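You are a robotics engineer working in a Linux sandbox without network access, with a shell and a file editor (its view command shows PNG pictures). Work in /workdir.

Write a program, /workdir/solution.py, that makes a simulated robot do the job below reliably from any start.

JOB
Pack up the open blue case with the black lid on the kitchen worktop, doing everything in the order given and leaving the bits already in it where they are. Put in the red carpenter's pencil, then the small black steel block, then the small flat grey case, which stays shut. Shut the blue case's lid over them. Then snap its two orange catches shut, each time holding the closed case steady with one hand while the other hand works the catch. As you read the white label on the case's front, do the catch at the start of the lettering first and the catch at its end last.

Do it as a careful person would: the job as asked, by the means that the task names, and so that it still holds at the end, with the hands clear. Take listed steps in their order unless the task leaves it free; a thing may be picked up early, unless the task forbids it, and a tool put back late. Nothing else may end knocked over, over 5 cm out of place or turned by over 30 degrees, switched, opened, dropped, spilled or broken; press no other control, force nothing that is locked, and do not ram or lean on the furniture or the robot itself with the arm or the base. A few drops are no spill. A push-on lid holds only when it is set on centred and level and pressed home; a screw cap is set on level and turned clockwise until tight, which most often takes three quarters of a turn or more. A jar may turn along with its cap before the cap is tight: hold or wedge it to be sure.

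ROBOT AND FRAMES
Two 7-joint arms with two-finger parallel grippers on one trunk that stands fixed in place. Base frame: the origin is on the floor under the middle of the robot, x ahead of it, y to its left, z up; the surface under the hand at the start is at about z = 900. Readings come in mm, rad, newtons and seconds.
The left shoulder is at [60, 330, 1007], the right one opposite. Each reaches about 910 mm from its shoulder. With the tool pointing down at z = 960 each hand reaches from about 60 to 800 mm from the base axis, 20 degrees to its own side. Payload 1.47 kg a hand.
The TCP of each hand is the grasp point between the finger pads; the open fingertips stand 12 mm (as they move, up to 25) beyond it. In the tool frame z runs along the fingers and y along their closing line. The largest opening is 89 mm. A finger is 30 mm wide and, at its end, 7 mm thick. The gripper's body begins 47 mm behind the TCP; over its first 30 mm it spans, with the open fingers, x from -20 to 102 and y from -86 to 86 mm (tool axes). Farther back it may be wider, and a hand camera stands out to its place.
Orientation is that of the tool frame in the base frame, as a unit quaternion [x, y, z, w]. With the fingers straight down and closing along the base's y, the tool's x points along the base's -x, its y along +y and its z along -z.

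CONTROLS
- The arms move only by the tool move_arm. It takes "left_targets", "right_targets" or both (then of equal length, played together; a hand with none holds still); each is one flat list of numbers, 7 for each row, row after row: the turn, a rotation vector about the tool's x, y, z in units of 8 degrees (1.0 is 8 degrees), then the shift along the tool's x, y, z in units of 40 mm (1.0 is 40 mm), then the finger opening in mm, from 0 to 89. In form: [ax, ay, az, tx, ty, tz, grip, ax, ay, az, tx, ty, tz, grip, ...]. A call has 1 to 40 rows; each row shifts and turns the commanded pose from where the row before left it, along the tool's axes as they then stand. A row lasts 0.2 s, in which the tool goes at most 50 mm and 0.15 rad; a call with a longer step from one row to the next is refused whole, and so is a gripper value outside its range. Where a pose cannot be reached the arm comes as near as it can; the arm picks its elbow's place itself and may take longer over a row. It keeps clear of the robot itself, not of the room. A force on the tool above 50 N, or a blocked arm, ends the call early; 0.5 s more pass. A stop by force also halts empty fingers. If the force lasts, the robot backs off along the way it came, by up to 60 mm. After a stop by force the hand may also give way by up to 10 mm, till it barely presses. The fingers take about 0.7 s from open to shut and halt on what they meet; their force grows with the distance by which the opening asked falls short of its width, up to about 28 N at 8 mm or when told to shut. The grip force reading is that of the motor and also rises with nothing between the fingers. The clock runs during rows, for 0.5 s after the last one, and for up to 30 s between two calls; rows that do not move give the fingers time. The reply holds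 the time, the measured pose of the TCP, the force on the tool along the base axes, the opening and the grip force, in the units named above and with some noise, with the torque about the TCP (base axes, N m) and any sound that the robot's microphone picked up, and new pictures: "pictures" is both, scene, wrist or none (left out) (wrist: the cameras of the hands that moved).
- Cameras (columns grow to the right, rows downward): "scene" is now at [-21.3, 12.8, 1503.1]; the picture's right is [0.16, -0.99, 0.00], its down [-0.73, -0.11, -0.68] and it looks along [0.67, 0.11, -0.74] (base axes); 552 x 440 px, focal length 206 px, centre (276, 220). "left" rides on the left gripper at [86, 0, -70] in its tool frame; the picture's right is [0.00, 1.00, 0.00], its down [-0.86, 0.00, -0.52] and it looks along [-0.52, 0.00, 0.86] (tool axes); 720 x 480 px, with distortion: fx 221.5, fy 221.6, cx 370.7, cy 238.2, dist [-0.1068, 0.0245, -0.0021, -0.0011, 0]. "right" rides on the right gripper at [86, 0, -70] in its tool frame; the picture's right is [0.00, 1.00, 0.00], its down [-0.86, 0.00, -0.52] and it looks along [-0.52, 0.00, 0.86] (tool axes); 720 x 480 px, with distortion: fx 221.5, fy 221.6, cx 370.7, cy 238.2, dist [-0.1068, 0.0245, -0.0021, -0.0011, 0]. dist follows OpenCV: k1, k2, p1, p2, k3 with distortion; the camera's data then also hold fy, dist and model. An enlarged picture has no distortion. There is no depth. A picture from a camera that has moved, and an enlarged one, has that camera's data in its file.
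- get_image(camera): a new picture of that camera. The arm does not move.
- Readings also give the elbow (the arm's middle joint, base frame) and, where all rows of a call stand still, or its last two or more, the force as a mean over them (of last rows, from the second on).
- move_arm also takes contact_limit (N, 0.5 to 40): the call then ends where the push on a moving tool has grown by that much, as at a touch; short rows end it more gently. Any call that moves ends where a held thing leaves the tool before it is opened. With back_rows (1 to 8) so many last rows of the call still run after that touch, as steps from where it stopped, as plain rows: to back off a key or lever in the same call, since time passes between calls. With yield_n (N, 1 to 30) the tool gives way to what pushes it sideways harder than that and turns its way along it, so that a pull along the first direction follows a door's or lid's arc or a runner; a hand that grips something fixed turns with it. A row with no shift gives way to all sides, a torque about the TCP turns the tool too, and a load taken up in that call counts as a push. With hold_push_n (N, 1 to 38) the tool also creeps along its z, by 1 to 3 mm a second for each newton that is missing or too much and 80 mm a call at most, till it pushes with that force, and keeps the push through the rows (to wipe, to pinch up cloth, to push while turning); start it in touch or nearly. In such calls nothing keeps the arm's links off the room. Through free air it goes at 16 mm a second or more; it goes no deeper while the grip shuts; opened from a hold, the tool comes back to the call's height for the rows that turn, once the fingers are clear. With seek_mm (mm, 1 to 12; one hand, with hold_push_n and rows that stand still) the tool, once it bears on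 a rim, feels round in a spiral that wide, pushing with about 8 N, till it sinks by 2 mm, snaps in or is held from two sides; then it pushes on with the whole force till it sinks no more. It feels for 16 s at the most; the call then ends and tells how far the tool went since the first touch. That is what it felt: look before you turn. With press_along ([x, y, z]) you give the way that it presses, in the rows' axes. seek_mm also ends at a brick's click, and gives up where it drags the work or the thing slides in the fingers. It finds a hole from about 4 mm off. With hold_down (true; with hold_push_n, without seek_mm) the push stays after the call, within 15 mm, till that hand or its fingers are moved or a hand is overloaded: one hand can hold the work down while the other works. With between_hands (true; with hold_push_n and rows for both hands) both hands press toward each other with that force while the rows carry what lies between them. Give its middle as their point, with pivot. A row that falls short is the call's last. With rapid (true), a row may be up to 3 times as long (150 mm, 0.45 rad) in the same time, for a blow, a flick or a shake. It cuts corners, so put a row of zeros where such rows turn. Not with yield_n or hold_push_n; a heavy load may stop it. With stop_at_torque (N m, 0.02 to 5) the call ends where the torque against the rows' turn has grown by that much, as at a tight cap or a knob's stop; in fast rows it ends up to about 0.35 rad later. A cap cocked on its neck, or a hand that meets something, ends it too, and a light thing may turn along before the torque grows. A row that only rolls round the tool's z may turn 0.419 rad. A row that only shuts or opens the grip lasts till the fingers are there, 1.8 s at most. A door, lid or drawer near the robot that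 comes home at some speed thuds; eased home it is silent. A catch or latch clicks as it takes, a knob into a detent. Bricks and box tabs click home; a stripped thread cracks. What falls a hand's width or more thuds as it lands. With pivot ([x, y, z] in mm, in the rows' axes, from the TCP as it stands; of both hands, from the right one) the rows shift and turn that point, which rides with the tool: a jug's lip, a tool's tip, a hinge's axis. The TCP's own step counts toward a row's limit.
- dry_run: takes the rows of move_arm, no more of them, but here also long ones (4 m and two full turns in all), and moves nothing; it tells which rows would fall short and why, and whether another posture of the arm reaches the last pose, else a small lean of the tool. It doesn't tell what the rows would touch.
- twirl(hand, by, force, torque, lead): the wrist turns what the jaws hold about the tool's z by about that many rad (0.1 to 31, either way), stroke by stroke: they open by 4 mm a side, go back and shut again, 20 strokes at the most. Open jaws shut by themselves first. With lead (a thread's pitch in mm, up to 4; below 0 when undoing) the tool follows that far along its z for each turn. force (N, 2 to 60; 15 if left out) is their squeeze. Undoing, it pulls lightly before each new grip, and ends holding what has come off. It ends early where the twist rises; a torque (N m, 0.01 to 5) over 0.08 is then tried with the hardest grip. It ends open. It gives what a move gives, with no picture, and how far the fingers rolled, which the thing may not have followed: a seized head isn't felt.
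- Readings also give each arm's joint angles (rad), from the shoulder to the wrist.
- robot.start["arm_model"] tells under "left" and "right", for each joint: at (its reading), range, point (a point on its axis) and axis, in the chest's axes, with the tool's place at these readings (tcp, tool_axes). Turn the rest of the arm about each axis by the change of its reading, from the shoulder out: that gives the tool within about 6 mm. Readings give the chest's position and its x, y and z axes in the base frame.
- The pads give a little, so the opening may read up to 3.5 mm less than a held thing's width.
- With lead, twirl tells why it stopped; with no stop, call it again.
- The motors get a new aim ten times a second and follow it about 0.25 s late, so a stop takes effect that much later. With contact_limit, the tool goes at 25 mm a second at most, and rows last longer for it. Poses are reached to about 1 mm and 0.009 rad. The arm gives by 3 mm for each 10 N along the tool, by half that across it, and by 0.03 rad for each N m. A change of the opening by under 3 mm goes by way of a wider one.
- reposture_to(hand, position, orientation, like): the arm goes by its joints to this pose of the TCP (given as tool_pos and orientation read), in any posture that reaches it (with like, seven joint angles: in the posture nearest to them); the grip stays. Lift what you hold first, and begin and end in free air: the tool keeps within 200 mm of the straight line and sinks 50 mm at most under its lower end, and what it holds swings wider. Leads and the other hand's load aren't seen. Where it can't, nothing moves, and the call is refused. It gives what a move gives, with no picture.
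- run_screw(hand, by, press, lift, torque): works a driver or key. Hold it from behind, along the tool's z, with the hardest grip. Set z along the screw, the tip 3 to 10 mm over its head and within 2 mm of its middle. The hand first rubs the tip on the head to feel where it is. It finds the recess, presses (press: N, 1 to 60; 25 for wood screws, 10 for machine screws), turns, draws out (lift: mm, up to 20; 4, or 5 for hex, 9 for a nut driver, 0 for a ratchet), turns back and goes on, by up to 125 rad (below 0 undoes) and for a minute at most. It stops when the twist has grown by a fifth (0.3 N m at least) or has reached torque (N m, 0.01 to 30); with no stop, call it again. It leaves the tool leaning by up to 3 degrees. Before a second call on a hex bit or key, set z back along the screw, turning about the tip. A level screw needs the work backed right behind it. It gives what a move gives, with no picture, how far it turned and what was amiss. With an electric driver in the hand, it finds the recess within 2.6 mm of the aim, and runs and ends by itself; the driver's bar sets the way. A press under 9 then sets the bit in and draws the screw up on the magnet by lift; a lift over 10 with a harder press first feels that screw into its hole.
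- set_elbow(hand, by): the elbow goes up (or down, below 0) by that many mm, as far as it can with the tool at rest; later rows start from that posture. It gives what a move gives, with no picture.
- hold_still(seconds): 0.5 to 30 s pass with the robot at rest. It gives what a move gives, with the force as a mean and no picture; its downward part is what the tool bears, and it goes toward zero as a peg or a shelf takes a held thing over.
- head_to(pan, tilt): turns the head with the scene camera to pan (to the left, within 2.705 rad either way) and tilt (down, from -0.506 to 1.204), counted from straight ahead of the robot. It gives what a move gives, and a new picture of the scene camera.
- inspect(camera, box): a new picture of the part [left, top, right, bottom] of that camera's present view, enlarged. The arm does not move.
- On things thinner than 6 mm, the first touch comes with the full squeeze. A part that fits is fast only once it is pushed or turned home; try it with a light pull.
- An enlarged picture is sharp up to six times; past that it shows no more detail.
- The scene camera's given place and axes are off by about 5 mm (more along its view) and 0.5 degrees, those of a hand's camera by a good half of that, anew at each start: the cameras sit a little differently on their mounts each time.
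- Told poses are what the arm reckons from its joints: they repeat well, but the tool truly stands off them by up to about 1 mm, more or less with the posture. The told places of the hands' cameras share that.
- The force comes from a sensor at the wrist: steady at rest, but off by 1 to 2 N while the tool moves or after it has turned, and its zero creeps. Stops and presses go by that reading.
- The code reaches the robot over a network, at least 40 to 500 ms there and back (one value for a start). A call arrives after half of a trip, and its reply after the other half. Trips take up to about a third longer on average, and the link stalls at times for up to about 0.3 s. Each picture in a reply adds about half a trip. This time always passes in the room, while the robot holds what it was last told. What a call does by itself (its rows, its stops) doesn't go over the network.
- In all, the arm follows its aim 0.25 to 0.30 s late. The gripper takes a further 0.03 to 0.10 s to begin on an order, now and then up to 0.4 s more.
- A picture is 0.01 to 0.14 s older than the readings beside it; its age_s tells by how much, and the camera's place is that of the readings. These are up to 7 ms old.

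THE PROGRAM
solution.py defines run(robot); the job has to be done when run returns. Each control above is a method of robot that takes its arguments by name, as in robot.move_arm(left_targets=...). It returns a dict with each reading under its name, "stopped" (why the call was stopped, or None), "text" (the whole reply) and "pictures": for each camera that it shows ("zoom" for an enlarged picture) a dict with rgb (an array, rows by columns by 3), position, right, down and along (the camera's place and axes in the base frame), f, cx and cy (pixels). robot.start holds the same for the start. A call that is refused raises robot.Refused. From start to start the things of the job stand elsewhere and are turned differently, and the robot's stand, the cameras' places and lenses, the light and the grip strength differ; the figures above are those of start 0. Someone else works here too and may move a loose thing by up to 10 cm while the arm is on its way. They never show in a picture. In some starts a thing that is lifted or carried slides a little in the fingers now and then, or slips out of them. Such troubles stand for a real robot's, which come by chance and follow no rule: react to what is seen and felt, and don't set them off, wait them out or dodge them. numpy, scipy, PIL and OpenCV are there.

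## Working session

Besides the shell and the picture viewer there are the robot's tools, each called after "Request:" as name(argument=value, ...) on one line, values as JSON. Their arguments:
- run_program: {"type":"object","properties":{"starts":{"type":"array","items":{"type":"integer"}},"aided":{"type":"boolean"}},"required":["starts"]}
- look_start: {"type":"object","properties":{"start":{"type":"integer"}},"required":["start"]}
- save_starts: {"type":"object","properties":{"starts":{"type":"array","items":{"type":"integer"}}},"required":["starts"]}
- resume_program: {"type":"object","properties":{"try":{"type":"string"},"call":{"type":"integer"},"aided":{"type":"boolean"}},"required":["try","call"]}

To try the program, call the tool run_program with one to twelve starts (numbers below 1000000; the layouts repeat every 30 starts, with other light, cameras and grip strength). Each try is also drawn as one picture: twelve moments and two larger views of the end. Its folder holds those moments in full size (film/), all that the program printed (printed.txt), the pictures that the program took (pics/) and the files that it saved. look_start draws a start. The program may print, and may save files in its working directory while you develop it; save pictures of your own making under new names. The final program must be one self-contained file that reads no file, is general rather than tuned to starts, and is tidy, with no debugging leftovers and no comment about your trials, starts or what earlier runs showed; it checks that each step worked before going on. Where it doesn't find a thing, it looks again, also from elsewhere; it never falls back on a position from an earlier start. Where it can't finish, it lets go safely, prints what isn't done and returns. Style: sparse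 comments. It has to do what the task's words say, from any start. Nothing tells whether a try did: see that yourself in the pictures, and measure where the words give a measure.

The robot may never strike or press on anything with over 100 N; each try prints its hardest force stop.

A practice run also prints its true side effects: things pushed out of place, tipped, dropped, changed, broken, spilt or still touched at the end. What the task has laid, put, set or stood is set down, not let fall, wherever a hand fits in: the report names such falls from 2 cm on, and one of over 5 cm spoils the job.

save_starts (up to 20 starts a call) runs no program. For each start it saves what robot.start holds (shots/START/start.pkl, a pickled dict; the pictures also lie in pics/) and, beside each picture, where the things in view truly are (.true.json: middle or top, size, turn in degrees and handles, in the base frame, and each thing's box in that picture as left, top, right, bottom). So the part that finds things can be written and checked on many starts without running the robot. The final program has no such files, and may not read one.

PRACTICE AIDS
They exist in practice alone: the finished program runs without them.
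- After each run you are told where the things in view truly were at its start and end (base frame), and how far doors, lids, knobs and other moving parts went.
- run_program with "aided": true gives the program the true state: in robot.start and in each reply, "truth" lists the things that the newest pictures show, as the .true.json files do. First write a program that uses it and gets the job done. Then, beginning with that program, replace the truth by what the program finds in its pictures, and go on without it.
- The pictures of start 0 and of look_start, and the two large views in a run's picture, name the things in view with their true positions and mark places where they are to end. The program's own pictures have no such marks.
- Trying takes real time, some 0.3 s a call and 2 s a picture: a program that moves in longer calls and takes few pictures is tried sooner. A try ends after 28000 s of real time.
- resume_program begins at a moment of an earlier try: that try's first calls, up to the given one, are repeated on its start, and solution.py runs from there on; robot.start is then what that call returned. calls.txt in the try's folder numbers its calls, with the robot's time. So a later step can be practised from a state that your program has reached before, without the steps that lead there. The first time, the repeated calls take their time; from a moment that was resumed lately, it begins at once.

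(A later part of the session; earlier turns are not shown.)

```bash
cd /workdir; cat src/a_geo.py src/b_things.py src/c_see.py
```

```text
"""Packs the pencil, the steel block and the grey case into the blue case, shuts its lid and snaps its catches.

Lengths are in mm and angles in rad. A pose is a 4 x 4 matrix in the base frame.
"""
import heapq
import itertools
from functools import lru_cache

import cv2
import numpy as np
from scipy.ndimage import gaussian_filter, map_coordinates, maximum_filter, percentile_filter
from scipy.spatial.transform import Rotation

DEG = np.pi / 180
X, Y, Z = np.eye(3)
TABLE = 900.0
SIDE = {"left": 1, "right": -1}
WIDE = 89


class Failed(Exception):
    """A step could not be done."""


class Lost(Failed):
    """A thing is nowhere to be seen, so that trying again is no use."""


# Geometry

def unit(v):
    return np.asarray(v, float) / np.linalg.norm(v)


def wrap(angle):
    return (angle + np.pi) % (2 * np.pi) - np.pi


def shift(x, y, z):
    pose = np.eye(4)
    pose[:3, 3] = x, y, z
    return pose


def turn(vector):
    pose = np.eye(4)
    pose[:3, :3] = cv2.Rodrigues(np.asarray(vector, float))[0]
    return pose


def swing(a, b):
    """The shortest turn from direction a to direction b."""
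    axis = np.cross(a, b)
    return axis / (np.linalg.norm(axis) + 1e-12) * np.arctan2(np.linalg.norm(axis), a @ b)


def rotvec(pose):
    return Rotation.from_matrix(pose[:3, :3]).as_rotvec()


def flat(x, y, yaw, z=TABLE):
    return shift(x, y, z) @ turn(Z * yaw)


def yaw_of(pose):
    return np.arctan2(pose[1, 0], pose[0, 0])


def apply(pose, points):
    return np.asarray(points, float) @ pose[:3, :3].T + pose[:3, 3]


def inverse(pose):
    return np.linalg.inv(pose)


def apart(a, b):
    return np.linalg.norm(a[:3, 3] - b[:3, 3])


def lifted(pose, by):
    return shift(0, 0, by) @ pose


@lru_cache(maxsize=None)
def box_surface(size, spacing):
    axes = [np.linspace(-0.5, 0.5, int(np.ceil(s / spacing)) + 1) for s in size]
    grid = np.stack(np.meshgrid(*axes), -1).reshape(-1, 3)
    return grid[np.abs(grid).max(1) > 0.499] * size


class Box:
    def __init__(self, pose, size):
        self.pose, self.size = pose, np.abs(np.array(size, float))
        self.centre = pose[:3, 3]

    def moved(self, pose):
        return Box(pose @ self.pose, self.size)

    def grown(self, by):
        return Box(self.pose, self.size + 2 * np.asarray(by))

    def points(self, spacing=1e6):
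        return apply(self.pose, box_surface(tuple(self.size), spacing))

    def distance(self, points):
        d = np.abs((points - self.centre) @ self.pose[:3, :3]) - self.size / 2
        return np.linalg.norm(np.maximum(d, 0), axis=-1) + np.minimum(d.max(-1), 0)


def span(x, y, z):
    low, high = np.array([x, y, z], float).T
    return Box(shift(*(low + high) / 2), high - low)


def strut(a, b, width, depth):
    a, b = np.array(a, float), np.array(b, float)
    return Box(shift(*(a + b) / 2) @ turn(swing(Z, b - a)), (width, depth, np.linalg.norm(b - a)))


# The hand, in its tool frame

def tip(gap):
    """How far the fingertips stand beyond the TCP."""
    return np.sqrt(55 ** 2 - (gap / 2 - 9.5) ** 2) - 30


def fingers(gap):
    g, t = gap / 2, tip(gap)
    return [part for s in (1, -1) for part in (span((-16, 16), (s * g, s * (g + 7)), (t - 41, t)),
                                               span((-8, 8), (s * (g + 7), s * (g + 14)), (t - 44, t - 9)))]


def gripper(gap):
    g, t = gap / 2, tip(gap)
    y, z = (np.interp(gap, [0, 25, 45, 76, 89], v) for v in ([52, 63, 70, 79, 83], [-44, -50, -55, -67, -74]))
    parts = fingers(gap) + [span((-26, 33), (-52, 52), (-90, -48)), span((-38, 38), (-52, 52), (-160, -90))]
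    for s in (1, -1):
        parts += [strut((0, s * (g + 10), t - 42), (0, s * 20, -76), 28, 15),
                  strut((0, s * (g + 12), t - 47), (0, s * y, z), 16, 17),
                  strut((0, s * y, z), (0, s * 40, -90), 16, 15)]
    return parts


@lru_cache(maxsize=None)
def hand_points(gap):
    camera = [strut((86, 0, -70), (102, 0, -96), 30, 30), strut((36, 0, -125), (86, 0, -95), 12, 12)]
    return np.vstack([b.points(6 if i < 4 else 10) for i, b in enumerate(gripper(gap) + camera)])


# The things. The blue case's frame lies under its middle, with x toward the hinge; its label reads from +y to -y.

SIZES = {"pencil": [(150, 13, 8)],
         "steel block": [(35, 20, 18), (20, 18, 35)],
         "grey case": [(110, 70, 31)]}
FLOOR, RIM, INNER = 5, 70, np.array([106, 146])
SHELL = span((-110, 110), (-150, 150), (0, RIM - 4))
SHUT_CASE = span((-110, 110), (-150, 150), (0, 78))
BIT = span((-41, -25), (-11, 11), (0, 22)), span((-25, 41), (-5, 5), (0, 12))
WALLS = [wall for s in (1, -1) for wall in (span((s * 106, s * 110), (-150, 150), (0, RIM)),
                                            span((-110, 110), (s * 146, s * 150), (0, RIM)))]
LID_TOP, TAB_END = 80, 236
CATCH_Y = {"left": 96, "right": -96}
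LID_OPEN, CATCH_OPEN = 95 * DEG, 45 * DEG
WORKTOP = span((200, 1100), (-1000, 1000), (TABLE - 100, TABLE))
CUPBOARD = span((540, 1100), (-1000, 1000), (TABLE + 470, TABLE + 900))


def bulk(name, box):
    """The box with room for the pencil's point."""
    return box.grown((20 * (name == "pencil"), 0, 0))


def lid_frame(angle):
    return shift(110, 0, 74) @ turn(Y * angle)


def catch_frame(side, angle):
    return shift(-115, CATCH_Y[side], 48) @ turn(-Y * angle)


def lid_parts(case, angle):
    parts = span((-220, 0), (-150, 150), (0, 6)), span((-TAB_END, -220), (-30, 30), (0, 6))
    return [part.moved(case @ lid_frame(angle)) for part in parts]


def catch_parts(case, side, angle):
    parts = span((-4, 0), (-18, 18), (0, 38)), span((-4, 15), (-18, 18), (34, 38))
    return [part.moved(case @ catch_frame(side, angle)) for part in parts]


# Seeing

ORANGE = 0.45
# Redness, brightness and blueness against the worktop, each as (lowest usual, highest usual, slack).
COLOURS = {"pencil": [(0.4, 1.2, 0.1), (-1.2, -0.1, 0.3), (-1.4, -0.3, 0.1)],
           "steel block": [(-0.1, 0.02, 0.08), (-1.5, -0.7, 0.2), (-0.03, 0.22, 0.06)],
           "grey case": [(-0.1, -0.04, 0.08), (-0.7, -0.35, 0.2), (0.12, 0.22, 0.06)]}


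class View:
    """A hand camera's picture freed of distortion, as colour ratios balanced on the gripper's housing at its foot."""

    def __init__(self, picture, offset=0.0):
        rgb = np.asarray(picture["rgb"], np.float32)
        h, w = rgb.shape[:2]
        white = np.median(rgb[-h // 10:, 2 * w // 5:3 * w // 5], (0, 1)) + 1
        lens = np.array([[picture["f"], 0, picture["cx"]], [0, picture["fy"], picture["cy"]], [0, 0, 1]], float)
        self.K = lens + np.outer([40, 30, 0], Z)
        u, v = cv2.initUndistortRectifyMap(lens, np.array(picture["dist"], float), None, self.K,
                                           (w + 80, h + 60), cv2.CV_32FC1)
        rgb = cv2.remap(rgb * white.mean() / white, u, v, cv2.INTER_LINEAR, borderMode=cv2.BORDER_REPLICATE)
        self.hidden = (u < 1) | (v < 1) | (u > w - 2) | (v > h - 2)
        self.eye = np.array(picture["position"], float) + offset
        self.axes = np.array([picture["right"], picture["down"], picture["along"]], float)
        self.log = np.log(cv2.GaussianBlur(rgb, (0, 0), 0.8) + 6)
        r, g, b = np.moveaxis(self.log, -1, 0)
        self.dark, self.blue, self.red = -(r + g + b) / 3, b - r, r - g
        self.inky = self.dark + 1.5 * self.blue

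    def depth(self, points):
        return (points - self.eye) @ self.axes[2]

    def project(self, points):
        p = (points - self.eye) @ self.axes.T @ self.K.T
        return p[..., :2] / np.maximum(p[..., 2:], 1e-3)

    def scale(self, point):
        """Pixels for each mm at this point."""
        return self.K[0, 0] / max(self.depth(point), 20)

    def on_level(self, pixels, z):
        rays = np.c_[pixels, np.ones(len(pixels))] @ inverse(self.K).T @ self.axes
        return self.eye + rays * (z - self.eye[2]) / np.minimum(rays[:, 2:], -1e-3)

    def cover(self, boxes):
        mask = np.zeros(self.hidden.shape, np.uint8)
        for box in boxes:
            points = box.points(12)
            points = points[self.depth(points) > 5]
            if len(points):
                cv2.fillConvexPoly(mask, cv2.convexHull(self.project(points).round().astype(np.int32)), 1)
        return mask > 0


def sample(image, pixels):
    return map_coordinates(image, [pixels[..., 1], pixels[..., 0]], order=1, mode="nearest")


def masked(mask, pixels):
    return map_coordinates(mask, [pixels[..., 1], pixels[..., 0]], order=0, cval=1)


def outline(view, box):
    """Points of a box's outline in its own frame, and their outward normals in the picture."""
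    eye, half = apply(inverse(box.pose), view.eye), box.size / 2
    points, normals = [np.zeros((0, 3))], [np.zeros((0, 2))]
    for i, sj, sk in itertools.product(range(3), (1, -1), (1, -1)):
        j, k = (i + 1) % 3, (i + 2) % 3
        if (sj * eye[j] > half[j]) == (sk * eye[k] > half[k]):
            continue
        n = int(np.clip(box.size[i] * view.scale(box.centre) / 2, 2, 120))
        edge = np.zeros((n, 3))
        edge[:, i] = (np.arange(n) + 0.5 - n / 2) / n * 1.8 * half[i]
        edge[:, j], edge[:, k] = sj * half[j], sk * half[k]
        plane = np.cross(edge[0] - eye, np.eye(3)[i])
        plane *= np.sign(plane @ edge[0])
        points.append(edge)
        normals.append(np.tile(unit((view.axes @ box.pose[:3, :3] @ plane)[:2]), (n, 1)))
    return np.vstack(points), np.vstack(normals)


class Fit:
    """Adjusts x until the outline of the boxes shape(x) lies where the image falls off outward.

    The search narrows from reach (mm). seen is the share of the outline that is in view, match the share of that
    which lies on an edge, and contrast the typical height of that edge.
    """

    def __init__(self, view, image, shape, x, reach, hidden, least=0.15):
        self.x, self.seen, self.match, self.contrast = np.array(x, float), 0.0, 0.0, 0.0
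        for narrow in (1, 1, 0.6, 0.4, 0.25, 0.15):
            self.boxes = shape(self.x)
            scale = view.scale(self.boxes[0].centre)
            local, normals = zip(*(outline(view, box) for box in self.boxes))

            def pixels(values):
                return np.vstack([view.project(apply(box.pose, p)) for box, p in zip(shape(values), local)])

            at, normals = pixels(self.x), np.vstack(normals)
            use = ~masked(hidden, at) & ~masked(hidden, at + 2 * normals)
            if use.sum() < 8:
                self.match = 0.0
                return
            at, normals = at[use], normals[use]
            width = np.clip(max(reach * narrow, 2) * scale, 3, 60)
            steps = np.arange(-width - 2, width + 2.1, 0.5)
            across = at[:, None] + steps[:, None] * normals[:, None]
            profile = gaussian_filter(sample(image, across), (min(len(at) / 60, 2), 1))
            fall = np.where(masked(hidden, across[:, 4:-4]), 0, profile[:, 2:-6] - profile[:, 6:-2])
            best = (fall * (1 - 0.3 * (steps[4:-4] / width) ** 2)).argmax(1)
            rows = np.arange(len(at))
            miss, height = steps[4:-4][best], profile[rows, best] - profile[rows, best + 8]
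            J = np.array([((pixels(self.x + d)[use] - at) * normals).sum(1) / 1e-3 for d in np.eye(len(x)) * 1e-3]).T
            damping = np.diag(1e-3 * (J ** 2).sum(0) + 0.05 * scale ** 2)
            step = np.zeros(len(x))
            for spread in (1, 0.5, 0.3, 0.2):
                weight = np.clip(height / least - 0.5, 0, 1) / (1 + ((miss - J @ step) / (spread * width)) ** 2)
                step = np.linalg.solve(J.T * weight @ J + damping, J.T * weight @ miss)
            self.x = self.x + step
            on_edge = (np.abs(miss - J @ step) < 0.8 + 1.5 * scale) & (height > least)
            self.seen, self.match, self.contrast = use.mean(), on_edge.mean(), np.median(height)
        self.boxes = shape(self.x)


def rectangle(points):
    """Middle, length, width and direction of the least rectangle round the points."""
    middle, (a, b), angle = cv2.minAreaRect(points[:, :2].astype(np.float32))
    return np.array(middle), max(a, b), min(a, b), (angle + 90 * (b > a)) * DEG


def blobs(view, mask, z):
    """The rectangles, at height z, of those patches of the mask that lie within the arms' range."""
    contours = cv2.findContours(mask.astype(np.uint8), cv2.RETR_LIST, cv2.CHAIN_APPROX_SIMPLE)[0]
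    found = [rectangle(view.on_level(contour[:, 0], z)) for contour in contours if cv2.contourArea(contour) >= 15]
    return [blob for blob in found if 200 < blob[0][0] < 950 and abs(blob[0][1]) < 850]


def camera_offset(view, tool, gap):
    """How far a hand's camera sits off its told place, in tool axes, from where it shows the open fingers."""
    pads = [pad.grown([-0.3, 0, -0.5]) for pad in fingers(gap)[::2]]
    hidden = view.hidden | view.cover([part.grown(2).moved(tool) for part in gripper(gap)[4:]])
    fit = Fit(view, view.dark, lambda x: [pad.moved(tool @ shift(*-x)) for pad in pads], [0, 0, 0], 6, hidden)
    return fit.x, fit.match


def floor_grid(height):
    """Points 1 mm apart over the inside of the case, in its frame."""
    axes = [np.arange(-half, half + 1.0) for half in INNER - 8]
    return np.stack(np.meshgrid(*axes, [height], indexing="ij"), -1)[:, :, 0]


def floor_plan(view, image, case, grid):
    return sample(image, view.project(apply(case, grid)))


def is_open(view, case):
    return floor_plan(view, (view.blue - 0.35) * ~view.hidden, case, floor_grid(RIM)).sum() > 0


def fit_case(view, guess, reach, shut):
    """Fits x, y and yaw; the height is left free as well, to take up the camera's error of scale."""
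    hidden = view.hidden | (cv2.dilate(view.red, np.ones((7, 7))) > ORANGE)
    image, body = (view.inky, SHUT_CASE) if shut else (view.blue, SHELL)
    fit = Fit(view, image, lambda x: [body.moved(flat(*x))], [*guess, TABLE], reach, hidden)
    *fit.x, height = fit.x
    fit.match *= abs(height - TABLE) < 20 and is_open(view, flat(*fit.x)) != shut
    return fit


def case_guesses(view, shut):
    if shut:
        catches = [middle for middle, length, width, _ in blobs(view, view.red > ORANGE, TABLE + RIM)
                   if 30 < length < 90 and width > 12]
        return [[*(a + b) / 2 + 125 * unit([b[1] - a[1], a[0] - b[0]]), np.arctan2(a[0] - b[0], b[1] - a[1])]
                for a, b in itertools.permutations(catches, 2) if 150 < b[1] - a[1] < 220]
    mask = cv2.morphologyEx(((view.blue > 0.5) & ~view.hidden).astype(np.uint8), cv2.MORPH_OPEN, np.ones((3, 3)))
    return [[*middle, yaw] for middle, length, width, _ in blobs(view, mask, TABLE + 55)
            if length > 220 and width > 150 for yaw in (0, -0.3, 0.3)]


def has_moved(case, last):
    return np.abs(apply(case - last, SHELL.points())).max() > 12


def find_case(view, last, shut):
    """The pose of the blue case, or None."""
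    known = [] if last is None else [[*last[:2, 3], yaw_of(last)]]
    for guess in known:
        fit = fit_case(view, guess, 10, shut)
        find_case.info = fit.match, fit.seen
        if fit.match > 0.65 and fit.seen > 0.3 and not has_moved(flat(*fit.x), last):
            return flat(*fit.x)
    fits = [fit_case(view, guess, 40, shut) for guess in known + case_guesses(view, shut)]
    if fits:
        fit = fit_case(view, max(fits, key=lambda f: f.match * f.seen).x, 8, shut)
        find_case.info = fit.match, fit.seen
        if fit.match > 0.65 and fit.seen > 0.5:
            return flat(*fit.x)
    return None


def catch_angle(view, case, side):
    orange, angles = view.red > ORANGE, np.arange(0, 81, 5) * DEG
    near = view.cover([span((-170, -80), (-30, 30), (45, 90)).moved(case @ shift(0, CATCH_Y[side], 0))]) & ~view.hidden
    covers = [view.cover(catch_parts(case, side, angle)) for angle in angles]
    overlap = [(cover & orange & near).sum() / (((cover | orange) & near).sum() + 1) for cover in covers]
    if max(overlap) < 0.4:
        raise Failed(f"the {side} catch was not seen")
    return angles[np.argmax(overlap)]


def backdrop(plan, rank=50):
    return cv2.resize(percentile_filter(plan[::4, ::4], rank, 13), plan.shape[::-1])


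def find_bits(view, case):
    """Boxes, in the case's frame, round the dark heads and the bright shanks of the bits."""
    grid = floor_grid(FLOOR + 11)
    image = floor_plan(view, view.log[..., 2], case, grid)
    image = np.clip(image - backdrop(image), -0.4, 0.4)
    patch = grid[:91, :91] - grid[45, 45] + 6 * Z
    yaws, scores, boxes = np.arange(0, 360, 3) * DEG, [], []
    for yaw in yaws:
        head, shank = (part.moved(turn(Z * yaw)).distance(patch) for part in BIT)
        pattern = np.select([head < 0, shank < -1, (shank > 1) & (shank < 6)], [-1, 1, -0.4])
        scores.append(cv2.filter2D(image, -1, pattern / np.abs(pattern).sum(), borderType=cv2.BORDER_CONSTANT))
    best, turns = np.max(scores, 0), np.argmax(scores, 0)
    while best.max() > 0.13:
        cell = np.unravel_index(best.argmax(), best.shape)
        pose = flat(*grid[cell][:2], yaws[turns[cell]], FLOOR)
        head, shank = (part.moved(pose) for part in BIT)
        boxes += [head, shank]
        best[(Box(pose, (160, 50, 50)).distance(grid) < 0) | (head.distance(grid) < 34)] = 0
    return boxes


def find_inside(view, case, name, contents):
    """The box of the named thing in the case's frame, if it lies in there, or None."""
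    size = SIZES[name][0]
    grid = floor_grid(FLOOR + size[2])
    red, drab, bright = (cv2.GaussianBlur(floor_plan(view, image, case, grid), (0, 0), 1.5)
                         for image in (view.red, -view.blue, view.log[..., 1]))
    red -= np.percentile(red, 35, axis=1, keepdims=True)
    others = (maximum_filter(red, 9) > 0.55) | (maximum_filter(bright - backdrop(bright), 5) > 0.6)
    if name == "pencil":
        mask, least_width = red > 0.55, 7
    elif name == "grey case":
        mask, least_width = (drab - np.percentile(drab, 35, axis=1, keepdims=True) > 0.13) & ~others, 35
    else:
        for head in [box for box in contents if box.size[2] > size[2]]:
            others |= head.grown([3, 3, 50]).distance(grid) < 0
        mask, least_width = (drab - backdrop(drab) > 0.125) & ~others, 15
    disc = cv2.getStructuringElement(cv2.MORPH_ELLIPSE, (least_width, least_width))
    mask = cv2.morphologyEx(mask.astype(np.uint8), cv2.MORPH_OPEN, disc, borderValue=0)
    find_inside.dbg2, find_inside.dbg3 = drab - np.percentile(drab, 35, axis=1, keepdims=True), mask
    patches = cv2.findContours(mask, cv2.RETR_EXTERNAL, cv2.CHAIN_APPROX_SIMPLE)[0]
    patch = max(patches, key=cv2.contourArea, default=None)
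    find_inside.info = 0 if patch is None else cv2.contourArea(patch) / size[0] / size[1]
    if patch is None or cv2.contourArea(patch) < 0.35 * size[0] * size[1]:
        return None
    middle, length, _, yaw = rectangle(grid[patch[:, 0, 1], patch[:, 0, 0]])
    find_inside.dbg = length
    size = min(SIZES[name], key=lambda lying: abs(lying[0] - length))
    column = Box(flat(*middle, yaw, 0), (size[0] - 8, size[1] - 8, 200))
    level = max([FLOOR] + [box.points()[:, 2].max() for box in contents if column.distance(box.points(4)).min() < 0])
    return Box(lifted(column.pose, level + size[2] / 2), size)


def fit_thing(view, image, name, size, guess, hidden):
    """How doubtful it is that the named thing lies near the guessed x, y and yaw, and its box."""
    fit = Fit(view, image, lambda x: [Box(flat(*x, TABLE + size[2] / 2), size)], guess, 4 + size[1] / 6, hidden)
    box = fit.boxes[0]
    if fit.match < 0.55 or fit.seen < 0.55:
        return np.inf, box
    inside = view.cover([box.grown(-2)]) & ~hidden
    around = view.cover([box.grown([22, 22, 0])]) & ~view.cover([box.grown([8, 8, 0])]) & ~hidden
    if not inside.any() or not around.any():
        return np.inf, box
    ground = np.median(view.log[around], 0)
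    r, g, b = np.median(view.log[inside], 0) - ground
    stains = view.log[around] - ground
    shading, tinting = np.percentile([np.abs(stains).max(1), np.abs(stains[:, 2] - stains[:, 0])], 75, axis=1)
    marks = [(value, *usual) for value, usual in zip((r - g, g, b - r), COLOURS[name])]
    marks += [(fit.match, 1, 1, 0.19), (fit.seen, 1, 1, 0.4), (fit.contrast, 1, np.inf, 1),
              (np.ptp(ground), 0, 0.12, 0.1), (shading, 0, 0.25, 0.3), (tinting, 0, 0.04, 0.04)]
    box.info = np.round([m[0] for m in marks], 2)
    return sum(((value - np.clip(value, low, high)) / slack) ** 2 for value, low, high, slack in marks), box


def sightings(view, name, hidden, last, most_doubt):
    """Boxes on the worktop that may be the named thing, the likeliest first."""
    image = view.red if name == "pencil" else view.inky
    smooth = cv2.GaussianBlur(image, (0, 0), 0.8)
    cuts = (0.2, 0.3, 0.45, 0.6) if name == "pencil" else np.arange(*np.percentile(smooth, [10, 99.99]), 0.1)
    guesses, tried = [(size, [*last.centre[:2], yaw_of(last.pose)]) for size in SIZES[name] if last], []
    for cut, size in itertools.product(cuts, SIZES[name]):
        for middle, length, width, yaw in blobs(view, (smooth > cut) & ~hidden, TABLE + 0.7 * size[2]):
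            slack = 10 + size[2] * np.linalg.norm(middle - view.eye[:2]) / (view.eye[2] - TABLE)
            key = np.r_[middle, length, size[2], 20 * np.cos(2 * yaw), 20 * np.sin(2 * yaw)]
            sized = 0.55 * size[0] < length < 1.2 * size[0] + slack and 0.55 * size[1] < width < 1.1 * size[1] + slack
            if not sized or any(np.abs(key - earlier).max() < 6 for earlier in tried):
                continue
            tried.append(key)
            short = (size[0] - length) / 2
            starts = [(0, 0)] if name == "pencil" else [(0, 0), (0, 0.7), (0, -0.7), (0, np.pi / 2)]
            for along, spin in starts + [(short, 0), (-short, 0)] * int(abs(short) > 5):
                guesses.append((size, [*middle + along * np.array([np.cos(yaw), np.sin(yaw)]), yaw + spin]))
    height = (last.size if last else SIZES[name][0])[2]
    fits = [fit_thing(view, image, name, *guess, hidden) for guess in guesses]
    fits.sort(key=lambda fit: fit[0] + 0.6 * (fit[1].size[2] != height))
    sightings.info = [score for score, _ in fits]
    return [with_own_catch(view, box) if name == "grey case" else box for doubt, box in fits
            if doubt < (9 if last and apart(box.pose, last.pose) < 12 else most_doubt)]


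def block_on(view, grey):
    """Boxes on top of the grey case that may be the steel block, the likeliest first."""
    image, fits = view.dark - 1.5 * view.blue, []
    top = Box(lifted(grey.pose, 19), grey.size * [0.75, 0.6, 0])

    def shade(box):
        return np.median(sample(image, view.project(box.points(3))))

    def stands_out(box):
        return top.grown([0, 0, 50]).distance(box.centre) < 14 and shade(box.grown(-4)) > shade(top) + 0.2

    for size, (x, y, z), quarter in itertools.product(SIZES["steel block"], top.points(14), range(4)):
        def shape(values):
            return [Box(flat(*values, z + size[2] / 2), size)]

        guess = x, y, quarter * np.pi / 4
        if stands_out(*shape(guess)):
            fits.append(Fit(view, image, shape, guess, 10, view.hidden, 0.12))
    fits.sort(key=lambda fit: -fit.match - fit.contrast)
    return [fit.boxes[0] for fit in fits if fit.match > 0.7 and fit.seen > 0.8 and stands_out(*fit.boxes)]


def with_own_catch(view, box):
    """The grey case's box, widened on the side where its lighter catch stands out."""
    def shade(x, y):
        return np.median(sample(view.dark, view.project(Box(box.pose @ shift(x, y, 17), (9, 3, 1)).points(1))))

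    left, right = ((shade(-18, y) + shade(18, y)) / 2 - shade(0, y) for y in (31.5, -31.5))
    return Box(box.pose @ shift(0, 3 * np.sign(left - right), 0), box.size + [0, 6, 0])


def is_bare(view, points):
    """Whether the worktop runs on unbroken along these points."""
    pixels = view.project(points)
    shade = gaussian_filter(sample(view.dark, pixels), 1.0)
    return not masked(view.hidden, pixels).any() and np.abs(shade[4:] - shade[:-4]).max() < 0.13
```

```bash
cd /workdir; cat src/d_plan.py src/e_rig.py
```

```text
# Planning

SHOULDER = {hand: np.array([60.0, 330 * side, 1007]) for hand, side in SIDE.items()}
DOWN = turn(X * np.pi)
WRIST, WRIST_OFFSET, FOREARM, UPPER_ARM = 247, 76, 351, 297
CARRY = 105
LOOK_DOWN = 31 * DEG


def aimed(point, heading, tilt):
    """Tool pose with the fingers down, leaning by tilt toward the heading, where the camera is."""
    return shift(*point) @ turn(Z * heading) @ DOWN @ turn(Y * tilt)


def fingertips_on(point, heading, tilt):
    return aimed(point, heading, tilt) @ shift(13 * (tilt > 0), 0, -tip(0))


def lean_twist(hand, pose):
    """Splits an orientation into its lean from straight down and its twist, counted within the wrist's range."""
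    lean = swing(-Z, pose[:3, 2])
    dx, dy, _ = pose[:3, 3] - SHOULDER[hand]
    bearing = np.arctan2(dy, dx)
    return lean, bearing + wrap(yaw_of(turn(-lean) @ pose) - bearing)


def between(hand, a, b, step):
    """Poses from a (left out) to b."""
    ends = np.array([np.r_[p[:3, 3], np.hstack(lean_twist(hand, p))] for p in (a, b)])
    d = ends[1] - ends[0]
    n = int(max(np.linalg.norm(d[:3]) / step, np.linalg.norm(d[3:]) / min(0.1, step / 200))) + 1
    return [shift(*v[:3]) @ turn(v[3:6]) @ turn(Z * v[6]) @ DOWN for v in np.linspace(*ends, n + 1)[1:]]


def through(hand, poses, step):
    return [p for a, b in zip(poses, poses[1:]) for p in between(hand, a, b, step)]


def wrist_joint(hand, points, along):
    back = points - WRIST * along
    aside = SHOULDER[hand] - back
    aside = aside - (aside @ along)[..., None] * along
    return back + WRIST_OFFSET * aside / np.linalg.norm(aside, axis=-1, keepdims=True)


def spare_reach(hand, pose, points=None):
    """Above 0 where the arm easily reaches the pose, or these points in its orientation."""
    points = pose[:3, 3] if points is None else points
    stretch = np.linalg.norm(wrist_joint(hand, points, pose[:3, 2]) - SHOULDER[hand], axis=-1)
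    d = points - SHOULDER[hand]
    twist = np.abs(wrap(lean_twist(hand, pose)[1] - np.arctan2(d[..., 1], d[..., 0]))) / DEG
    return np.minimum(np.minimum(638 - stretch, stretch - 160), 135 - twist)


def clearance(hand, pose, gap, obstacles, held=None):
    """Least distance of the hand, its load, the wrist and the forearm from the obstacles."""
    along = pose[:3, 2]
    joint = wrist_joint(hand, pose[:3, 3], along)
    home, stretch = unit(SHOULDER[hand] - joint), np.linalg.norm(SHOULDER[hand] - joint)
    cos = np.clip((FOREARM ** 2 + stretch ** 2 - UPPER_ARM ** 2) / (2 * FOREARM * stretch), -1, 1)
    forearm = cos * home + np.sqrt(1 - cos ** 2) * unit(Z - home[2] * home)
    across = unit(np.cross(forearm, along))
    balls = [pose[:3, 3] - back * along for back in (200, WRIST)] + [joint + 170 * forearm]
    balls += [joint + a * forearm + s * b * across for a, b in ((0, 75), (85, 55)) for s in (-1, 0, 1)]
    points = hand_points(gap) if held is None else np.vstack([hand_points(gap), held.points(8)])
    points, balls = apply(pose, points), np.array(balls)
    return min(min(box.distance(points).min(), box.distance(balls).min() - 55) for box in obstacles)


def route(hand, a, b, gap, obstacles, held=None):
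    """Poses that take the hand from a to b clear of the obstacles, searched on a lattice of shifts and turns."""

    def margins(pose):
        return np.array([clearance(hand, pose, gap, obstacles, held), spare_reach(hand, pose)])

    def needed(pose):
        return np.min([[25, 0]] + [at_end + 0.1 * apart(pose, end) for end, at_end in ends], 0)

    def clear(p, q):
        poses = between(hand, p, q, 20)
        return all((margins(pose) >= needed(pose)).all() for pose in poses[2::5] + poses)

    def pose_at(cell):
        pose = straight[round(cell[3] / 3 * (len(straight) - 1))].copy()
        pose[:3, 3] = a[:3, 3] + 50 * np.array(cell[:3])
        return pose

    ends = [(end, margins(end) - [3, 10]) for end in (a, b)]
    straight = [a] + between(hand, a, b, 20)
    queue, known = [(0, [(0, 0, 0, 0)])], set()
    while queue and len(known) < 500:
        cells = heapq.heappop(queue)[1]
        way = [pose_at(cell) for cell in cells]
        if cells[-1] in known or len(way) > 1 and not clear(*way[-2:]):
            continue
        known.add(cells[-1])
        if clear(way[-1], b):
            way.append(b)
            for i in range(len(way) - 2, 0, -1):
                if clear(way[i - 1], way[i + 1]):
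                    del way[i]
            return way[1:]
        for cell in cells[-1] + np.vstack([np.eye(4, dtype=int), -np.eye(4, dtype=int)]):
            if 0 <= cell[3] <= 3:
                heapq.heappush(queue, (40 * len(cells) + apart(pose_at(cell), b), cells + [tuple(cell)]))
    raise Failed(f"there is no clear way for the {hand} hand")


def lookouts(search):
    """Places spread over the worktop, other ones for each search."""
    dx, dy, _ = 50 * (search > 0) * turn(Z * 2.4 * search)[:3, 0]
    spread = (600, 330), (400, 200), (450, 480), (720, 440), (330, 330)
    return [(x + dx, (y + dy) * side) for x, y in spread for side in (1, -1)]


def plan_look(place, obstacles):
    """A hand and its pose for a look down on this place."""
    ways = []
    for (hand, side), back, out in itertools.product(SIDE.items(), range(0, 400, 50), range(0, 200, 50)):
        pose = aimed([max(place[0] - back, 300), place[1] + side * out, TABLE + 180], 0, LOOK_DOWN)
        ways.append((abs(back - 50) + out - side * place[1], hand, pose))
    for _, hand, pose in sorted(ways, key=lambda way: way[0]):
        if spare_reach(hand, pose) > 0 and clearance(hand, pose, WIDE, obstacles) > 30:
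            return hand, pose
    raise Failed("there is no place to look from")


class Grasp:
    """A way to take a thing: the tool pose, the opening before it, and the thing's box in the tool frame."""

    def __init__(self, thing, quarter, offset, tilt, play, height):
        self.width = thing.size[1 - quarter % 2]
        self.opening, self.on_surface = min(WIDE, round(self.width + play)), height < 2
        pose = thing.pose @ turn(Z * quarter * np.pi / 2) @ aimed([offset, 0, height / 2], 0, tilt * DEG)
        pose = pose @ shift(0, 0, (thing.size[2] - height) / 2 - tip(self.width))
        tips = np.vstack([pad.points() for gap in (self.opening, self.width) for pad in fingers(gap)])
        lowest = apply(pose, tips)[:, 2].min() + 2 * abs(np.sin(tilt * DEG))
        base = thing.centre[2] - thing.size[2] / 2
        self.pose = lifted(pose, base + height - lowest)
        self.near = self.pose @ shift(0, 0, -30)
        self.hover = lifted(self.near, 40)
        self.high = lifted(self.pose, TABLE + CARRY - base)
        self.held = thing.moved(inverse(self.pose))


def grasp_choices(name):
    """(cost, arguments of Grasp), the plainest first."""
    ways = {"pencil": ((0, 2), (0, 14, -14, 28, -28, 42, -42), (0, 8, 16, 24, 32, -8), (20, 12), (1,)),
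            "steel block": ((0, 1, 2, 3), (0,), (0, 8, 16, 24, 32, 40, -8), (22, 12), (2,)),
            "grey case": ((0, 2), (0, 8, -8), (0, 8, 16, 24, 32), (19,), (12,))}[name]
    return sorted((3 * (way[0] % 2) + abs(way[1]) / 5 + abs(way[2]) / 4 + 5 * (way[3] < 15), way)
                  for way in itertools.product(*ways))


CELL = 2.0
GRID = np.stack(np.meshgrid(*(np.arange(-h, h + 1, CELL) for h in INNER), indexing="ij"), -1)


def stamp(points):
    """The cells of the case's floor under the hull of these points."""
    mask = np.zeros(GRID.shape[:2], np.uint8)
    cells = ((points[:, :2] + INNER) / CELL)[:, ::-1]
    return cv2.fillConvexPoly(mask, cv2.convexHull(cells.round().astype(np.int32)), 1)


def best_spot(hand, name, held, release, case, contents):
    """Score and tool pose, in the case's frame, of the best place for the held thing: level, with room for the hand."""
    heights = np.full(GRID.shape[:2], FLOOR, np.uint8)
    for box in contents:
        heights = np.maximum(heights, stamp(box.points()) * np.uint8(round(box.points()[:, 2].max())))

    def highest(points):
        return cv2.dilate(heights, stamp(points)).astype(float)

    def within(points, margin):
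        return ((GRID + points[:, :2].max(0) < INNER - margin) & (GRID + points[:, :2].min(0) > margin - INNER)).all(-1)

    best = -np.inf, None
    length, width, height = held.size
    for quarter in range(4):
        thing = Box(flat(0, 0, quarter * np.pi / 2, height / 2), held.size)
        tool = thing.pose @ inverse(held.pose)
        rest = highest(bulk(name, thing).points())
        good = (rest + height < RIM - 6) & within(bulk(name, thing).points(), 2)
        for a, b in itertools.product((1, -1), repeat=2):
            corner = span((a * length / 12, a * length / 2.2), (b * width / 12, b * width / 2.2), (0, 1))
            good &= highest(corner.moved(thing.pose).points()) > rest - 2
        for part in fingers(release):
            points = part.moved(tool).points(4)
            for low, high in ((-9, 10), (10, 20), (20, 27), (27, 60)):
                layer = points[(points[:, 2] >= low) & (points[:, 2] < high)]
                if len(layer) and good.any():
                    good &= highest(layer) <= rest + max(0, layer[:, 2].min() - 3)
        points = apply(tool, hand_points(release))
        for level in np.unique(rest[good]):
            good &= (rest != level) | within(points[points[:, 2] + level < RIM + 4], 2)
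        good &= GRID[..., 0] + points[:, 0].max() < INNER[0] - 2
        room = CELL * cv2.distanceTransform(good.astype(np.uint8), cv2.DIST_L2, 5)
        above = apply(case, np.dstack([GRID, np.full_like(rest, CARRY)]) + tool[:3, 3])
        good &= (room > 2.5) & within(thing.points(), 12) & (spare_reach(hand, case @ tool, above) > 0)
        room = cv2.GaussianBlur(room, (3, 3), 0)
        score = np.minimum(room, 8) + room / 20 - (rest - FLOOR) * (0.4 if name == "grey case" else 1)
        score = np.where(good, score - np.linalg.norm(GRID - [-50, 50 * SIDE[hand]], axis=-1) / 200, -np.inf)
        cell = np.unravel_index(score.argmax(), score.shape)
        if score[cell] > best[0]:
            best = score[cell], shift(*GRID[cell], rest[cell]) @ tool
    return best


def release_gap(name, width):
    return min(WIDE, round(width) + (14 if name == "grey case" else 6))


def plan_transfer(name, thing, case, contents, obstacles):
    """The hand and the grasp with which the thing is best taken and put in the case."""
    best, scores = (np.inf, None, None), {}
    for hand, side in sorted(SIDE.items(), key=lambda item: -item[1] * (thing.centre[1] - case[1, 3])):
        for cost, way in grasp_choices(name):
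            cost += 25 * (side * (thing.centre[1] - case[1, 3]) < 0)
            if cost >= best[0]:
                break
            grasp = Grasp(thing, *way)
            poses = grasp.pose, grasp.hover, grasp.high
            if min(spare_reach(hand, pose) for pose in poses) < 0:
                continue
            room = min(clearance(hand, pose, grasp.opening, obstacles) for pose in poses)
            cost += 3 * max(0, 10 - room)
            if room < 5 or cost >= best[0]:
                continue
            hold = hand, way[0] % 2, way[1], way[2]
            if hold not in scores:
                scores[hold], _ = best_spot(hand, name, grasp.held, release_gap(name, grasp.width), case, contents)
            score = scores[hold]
            cost += 2 * max(0, (0 if name == "grey case" else 4) - score)
            if cost < best[0]:
                best = cost, hand, grasp
                grasp.info = way, round(room, 1), round(score, 1), round(cost, 1)
    return best[1:]


def plan_drag(name, thing, obstacles, view):
    """A hand, its pose on top of the thing, and the shift that slides the thing into the open."""
    top, outline_points = thing.centre + Z * thing.size[2] / 2, bulk(name, thing).points(8)

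    def room(points):
        return min(box.distance(points).min() for box in obstacles)

    def worth(move):
        reach = max(spare_reach(hand, aimed(top + move + CARRY * Z, 0, 0)) for hand in SIDE)
        return min(room(top + move + np.outer((0, 80, 160), Z)), 100) + min(reach, 0) / 2 - np.linalg.norm(move) / 10

    moves = [length * turn(Z * way)[:3, 0] for length in (30, 50, 70, 100) for way in np.arange(12) * 30 * DEG]
    for move in sorted((move for move in moves if worth(move) > worth(0 * X) + 10), key=worth, reverse=True):
        ahead = [top[0], top[1], TABLE] + np.outer(np.arange(np.linalg.norm(move) + 15 + thing.size[1] / 2), unit(move))
        ahead = ahead[~masked(view.cover([bulk(name, thing).grown(8)]), view.project(ahead))]
        swept = np.vstack([outline_points + share * move for share in np.linspace(0, 1, 12)])
        if room(swept) < min(8, room(outline_points) - 1) or len(ahead) > 4 and not is_bare(view, ahead):
            continue
        ways = []
        for hand, heading, tilt in itertools.product(SIDE, np.arange(24) * 15 * DEG, (0, 12, 24, 36)):
            pose = fingertips_on(top, heading, tilt * DEG)
            poses = pose, lifted(pose, 80), shift(*move) @ pose
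            if min(spare_reach(hand, p) for p in poses) > 0:
                free = min(clearance(hand, p, 0, obstacles) for p in poses)
                ways += [(min(free, 14) - tilt / 4 + 3 * np.sign(SIDE[hand] * top[1]), hand, pose)] * int(free > 3)
        if ways:
            return *max(ways, key=lambda way: way[0])[1:], move
    raise Failed(f"no hand can get at the {name}")


# The robot

class Rig:
    def __init__(self, robot):
        self.robot, self.now, self.heard = robot, robot.start, ""
        self.opening = dict.fromkeys(SIDE, WIDE)
        self.offsets = {hand: [] for hand in SIDE}

    def pose(self, hand):
        orientation = Rotation.from_quat(self.now[hand + "_orientation"])
        return shift(*self.now[hand + "_tool_pos"]) @ turn(orientation.as_rotvec())

    def gap(self, hand):
        return int(np.clip(round(self.now[hand + "_finger_gap"]), 0, WIDE))

    def miss(self, hand, pose):
        return apart(self.pose(hand), pose)

    def play(self, hand, steps, **options):
        """Runs the steps as rows, and tells whether all of them ran."""
        rows = [[*rotvec(s) / (8 * DEG), *s[:3, 3] / 40, self.opening[hand]] for s in steps]
        self.heard = ""
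        for i in range(0, len(rows), 40):
            self.now = self.robot.move_arm(**{hand + "_targets": np.ravel(rows[i:i + 40]).tolist()}, **options)
            self.heard += "".join(line for line in self.now["text"].splitlines() if line.startswith("heard"))
            if self.now["stopped"]:
                return False
        return True

    def move(self, hand, *poses, step=35, **options):
        path = [self.pose(hand)]
        path += through(hand, [*path, *poses], step)
        return self.play(hand, [inverse(a) @ b for a, b in zip(path, path[1:])], **options)

    def rest(self, hand, rows=5, **options):
        return self.play(hand, [np.eye(4)] * rows, **options)

    def grip(self, hand, opening):
        if opening != self.opening[hand]:
            self.opening[hand] = opening
            self.rest(hand, 2)

    def view(self, hand):
        picture = self.robot.get_image(camera=hand)["pictures"][hand]
        tool, gap, offsets = self.pose(hand), self.gap(hand), self.offsets[hand]
        if gap >= WIDE - 1 and tool[2, 3] < TABLE + 300:
            offset, match = camera_offset(View(picture), tool, gap)
            if match > 0.72:
                offsets.append(offset)
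        view = View(picture, tool[:3, :3] @ np.median(offsets or [np.zeros(3)], 0))
        view.hidden |= view.cover([part.grown(1.5 if side == hand else 5).moved(self.pose(side))
                                   for side in SIDE for part in gripper(self.gap(side))])
        return view
```

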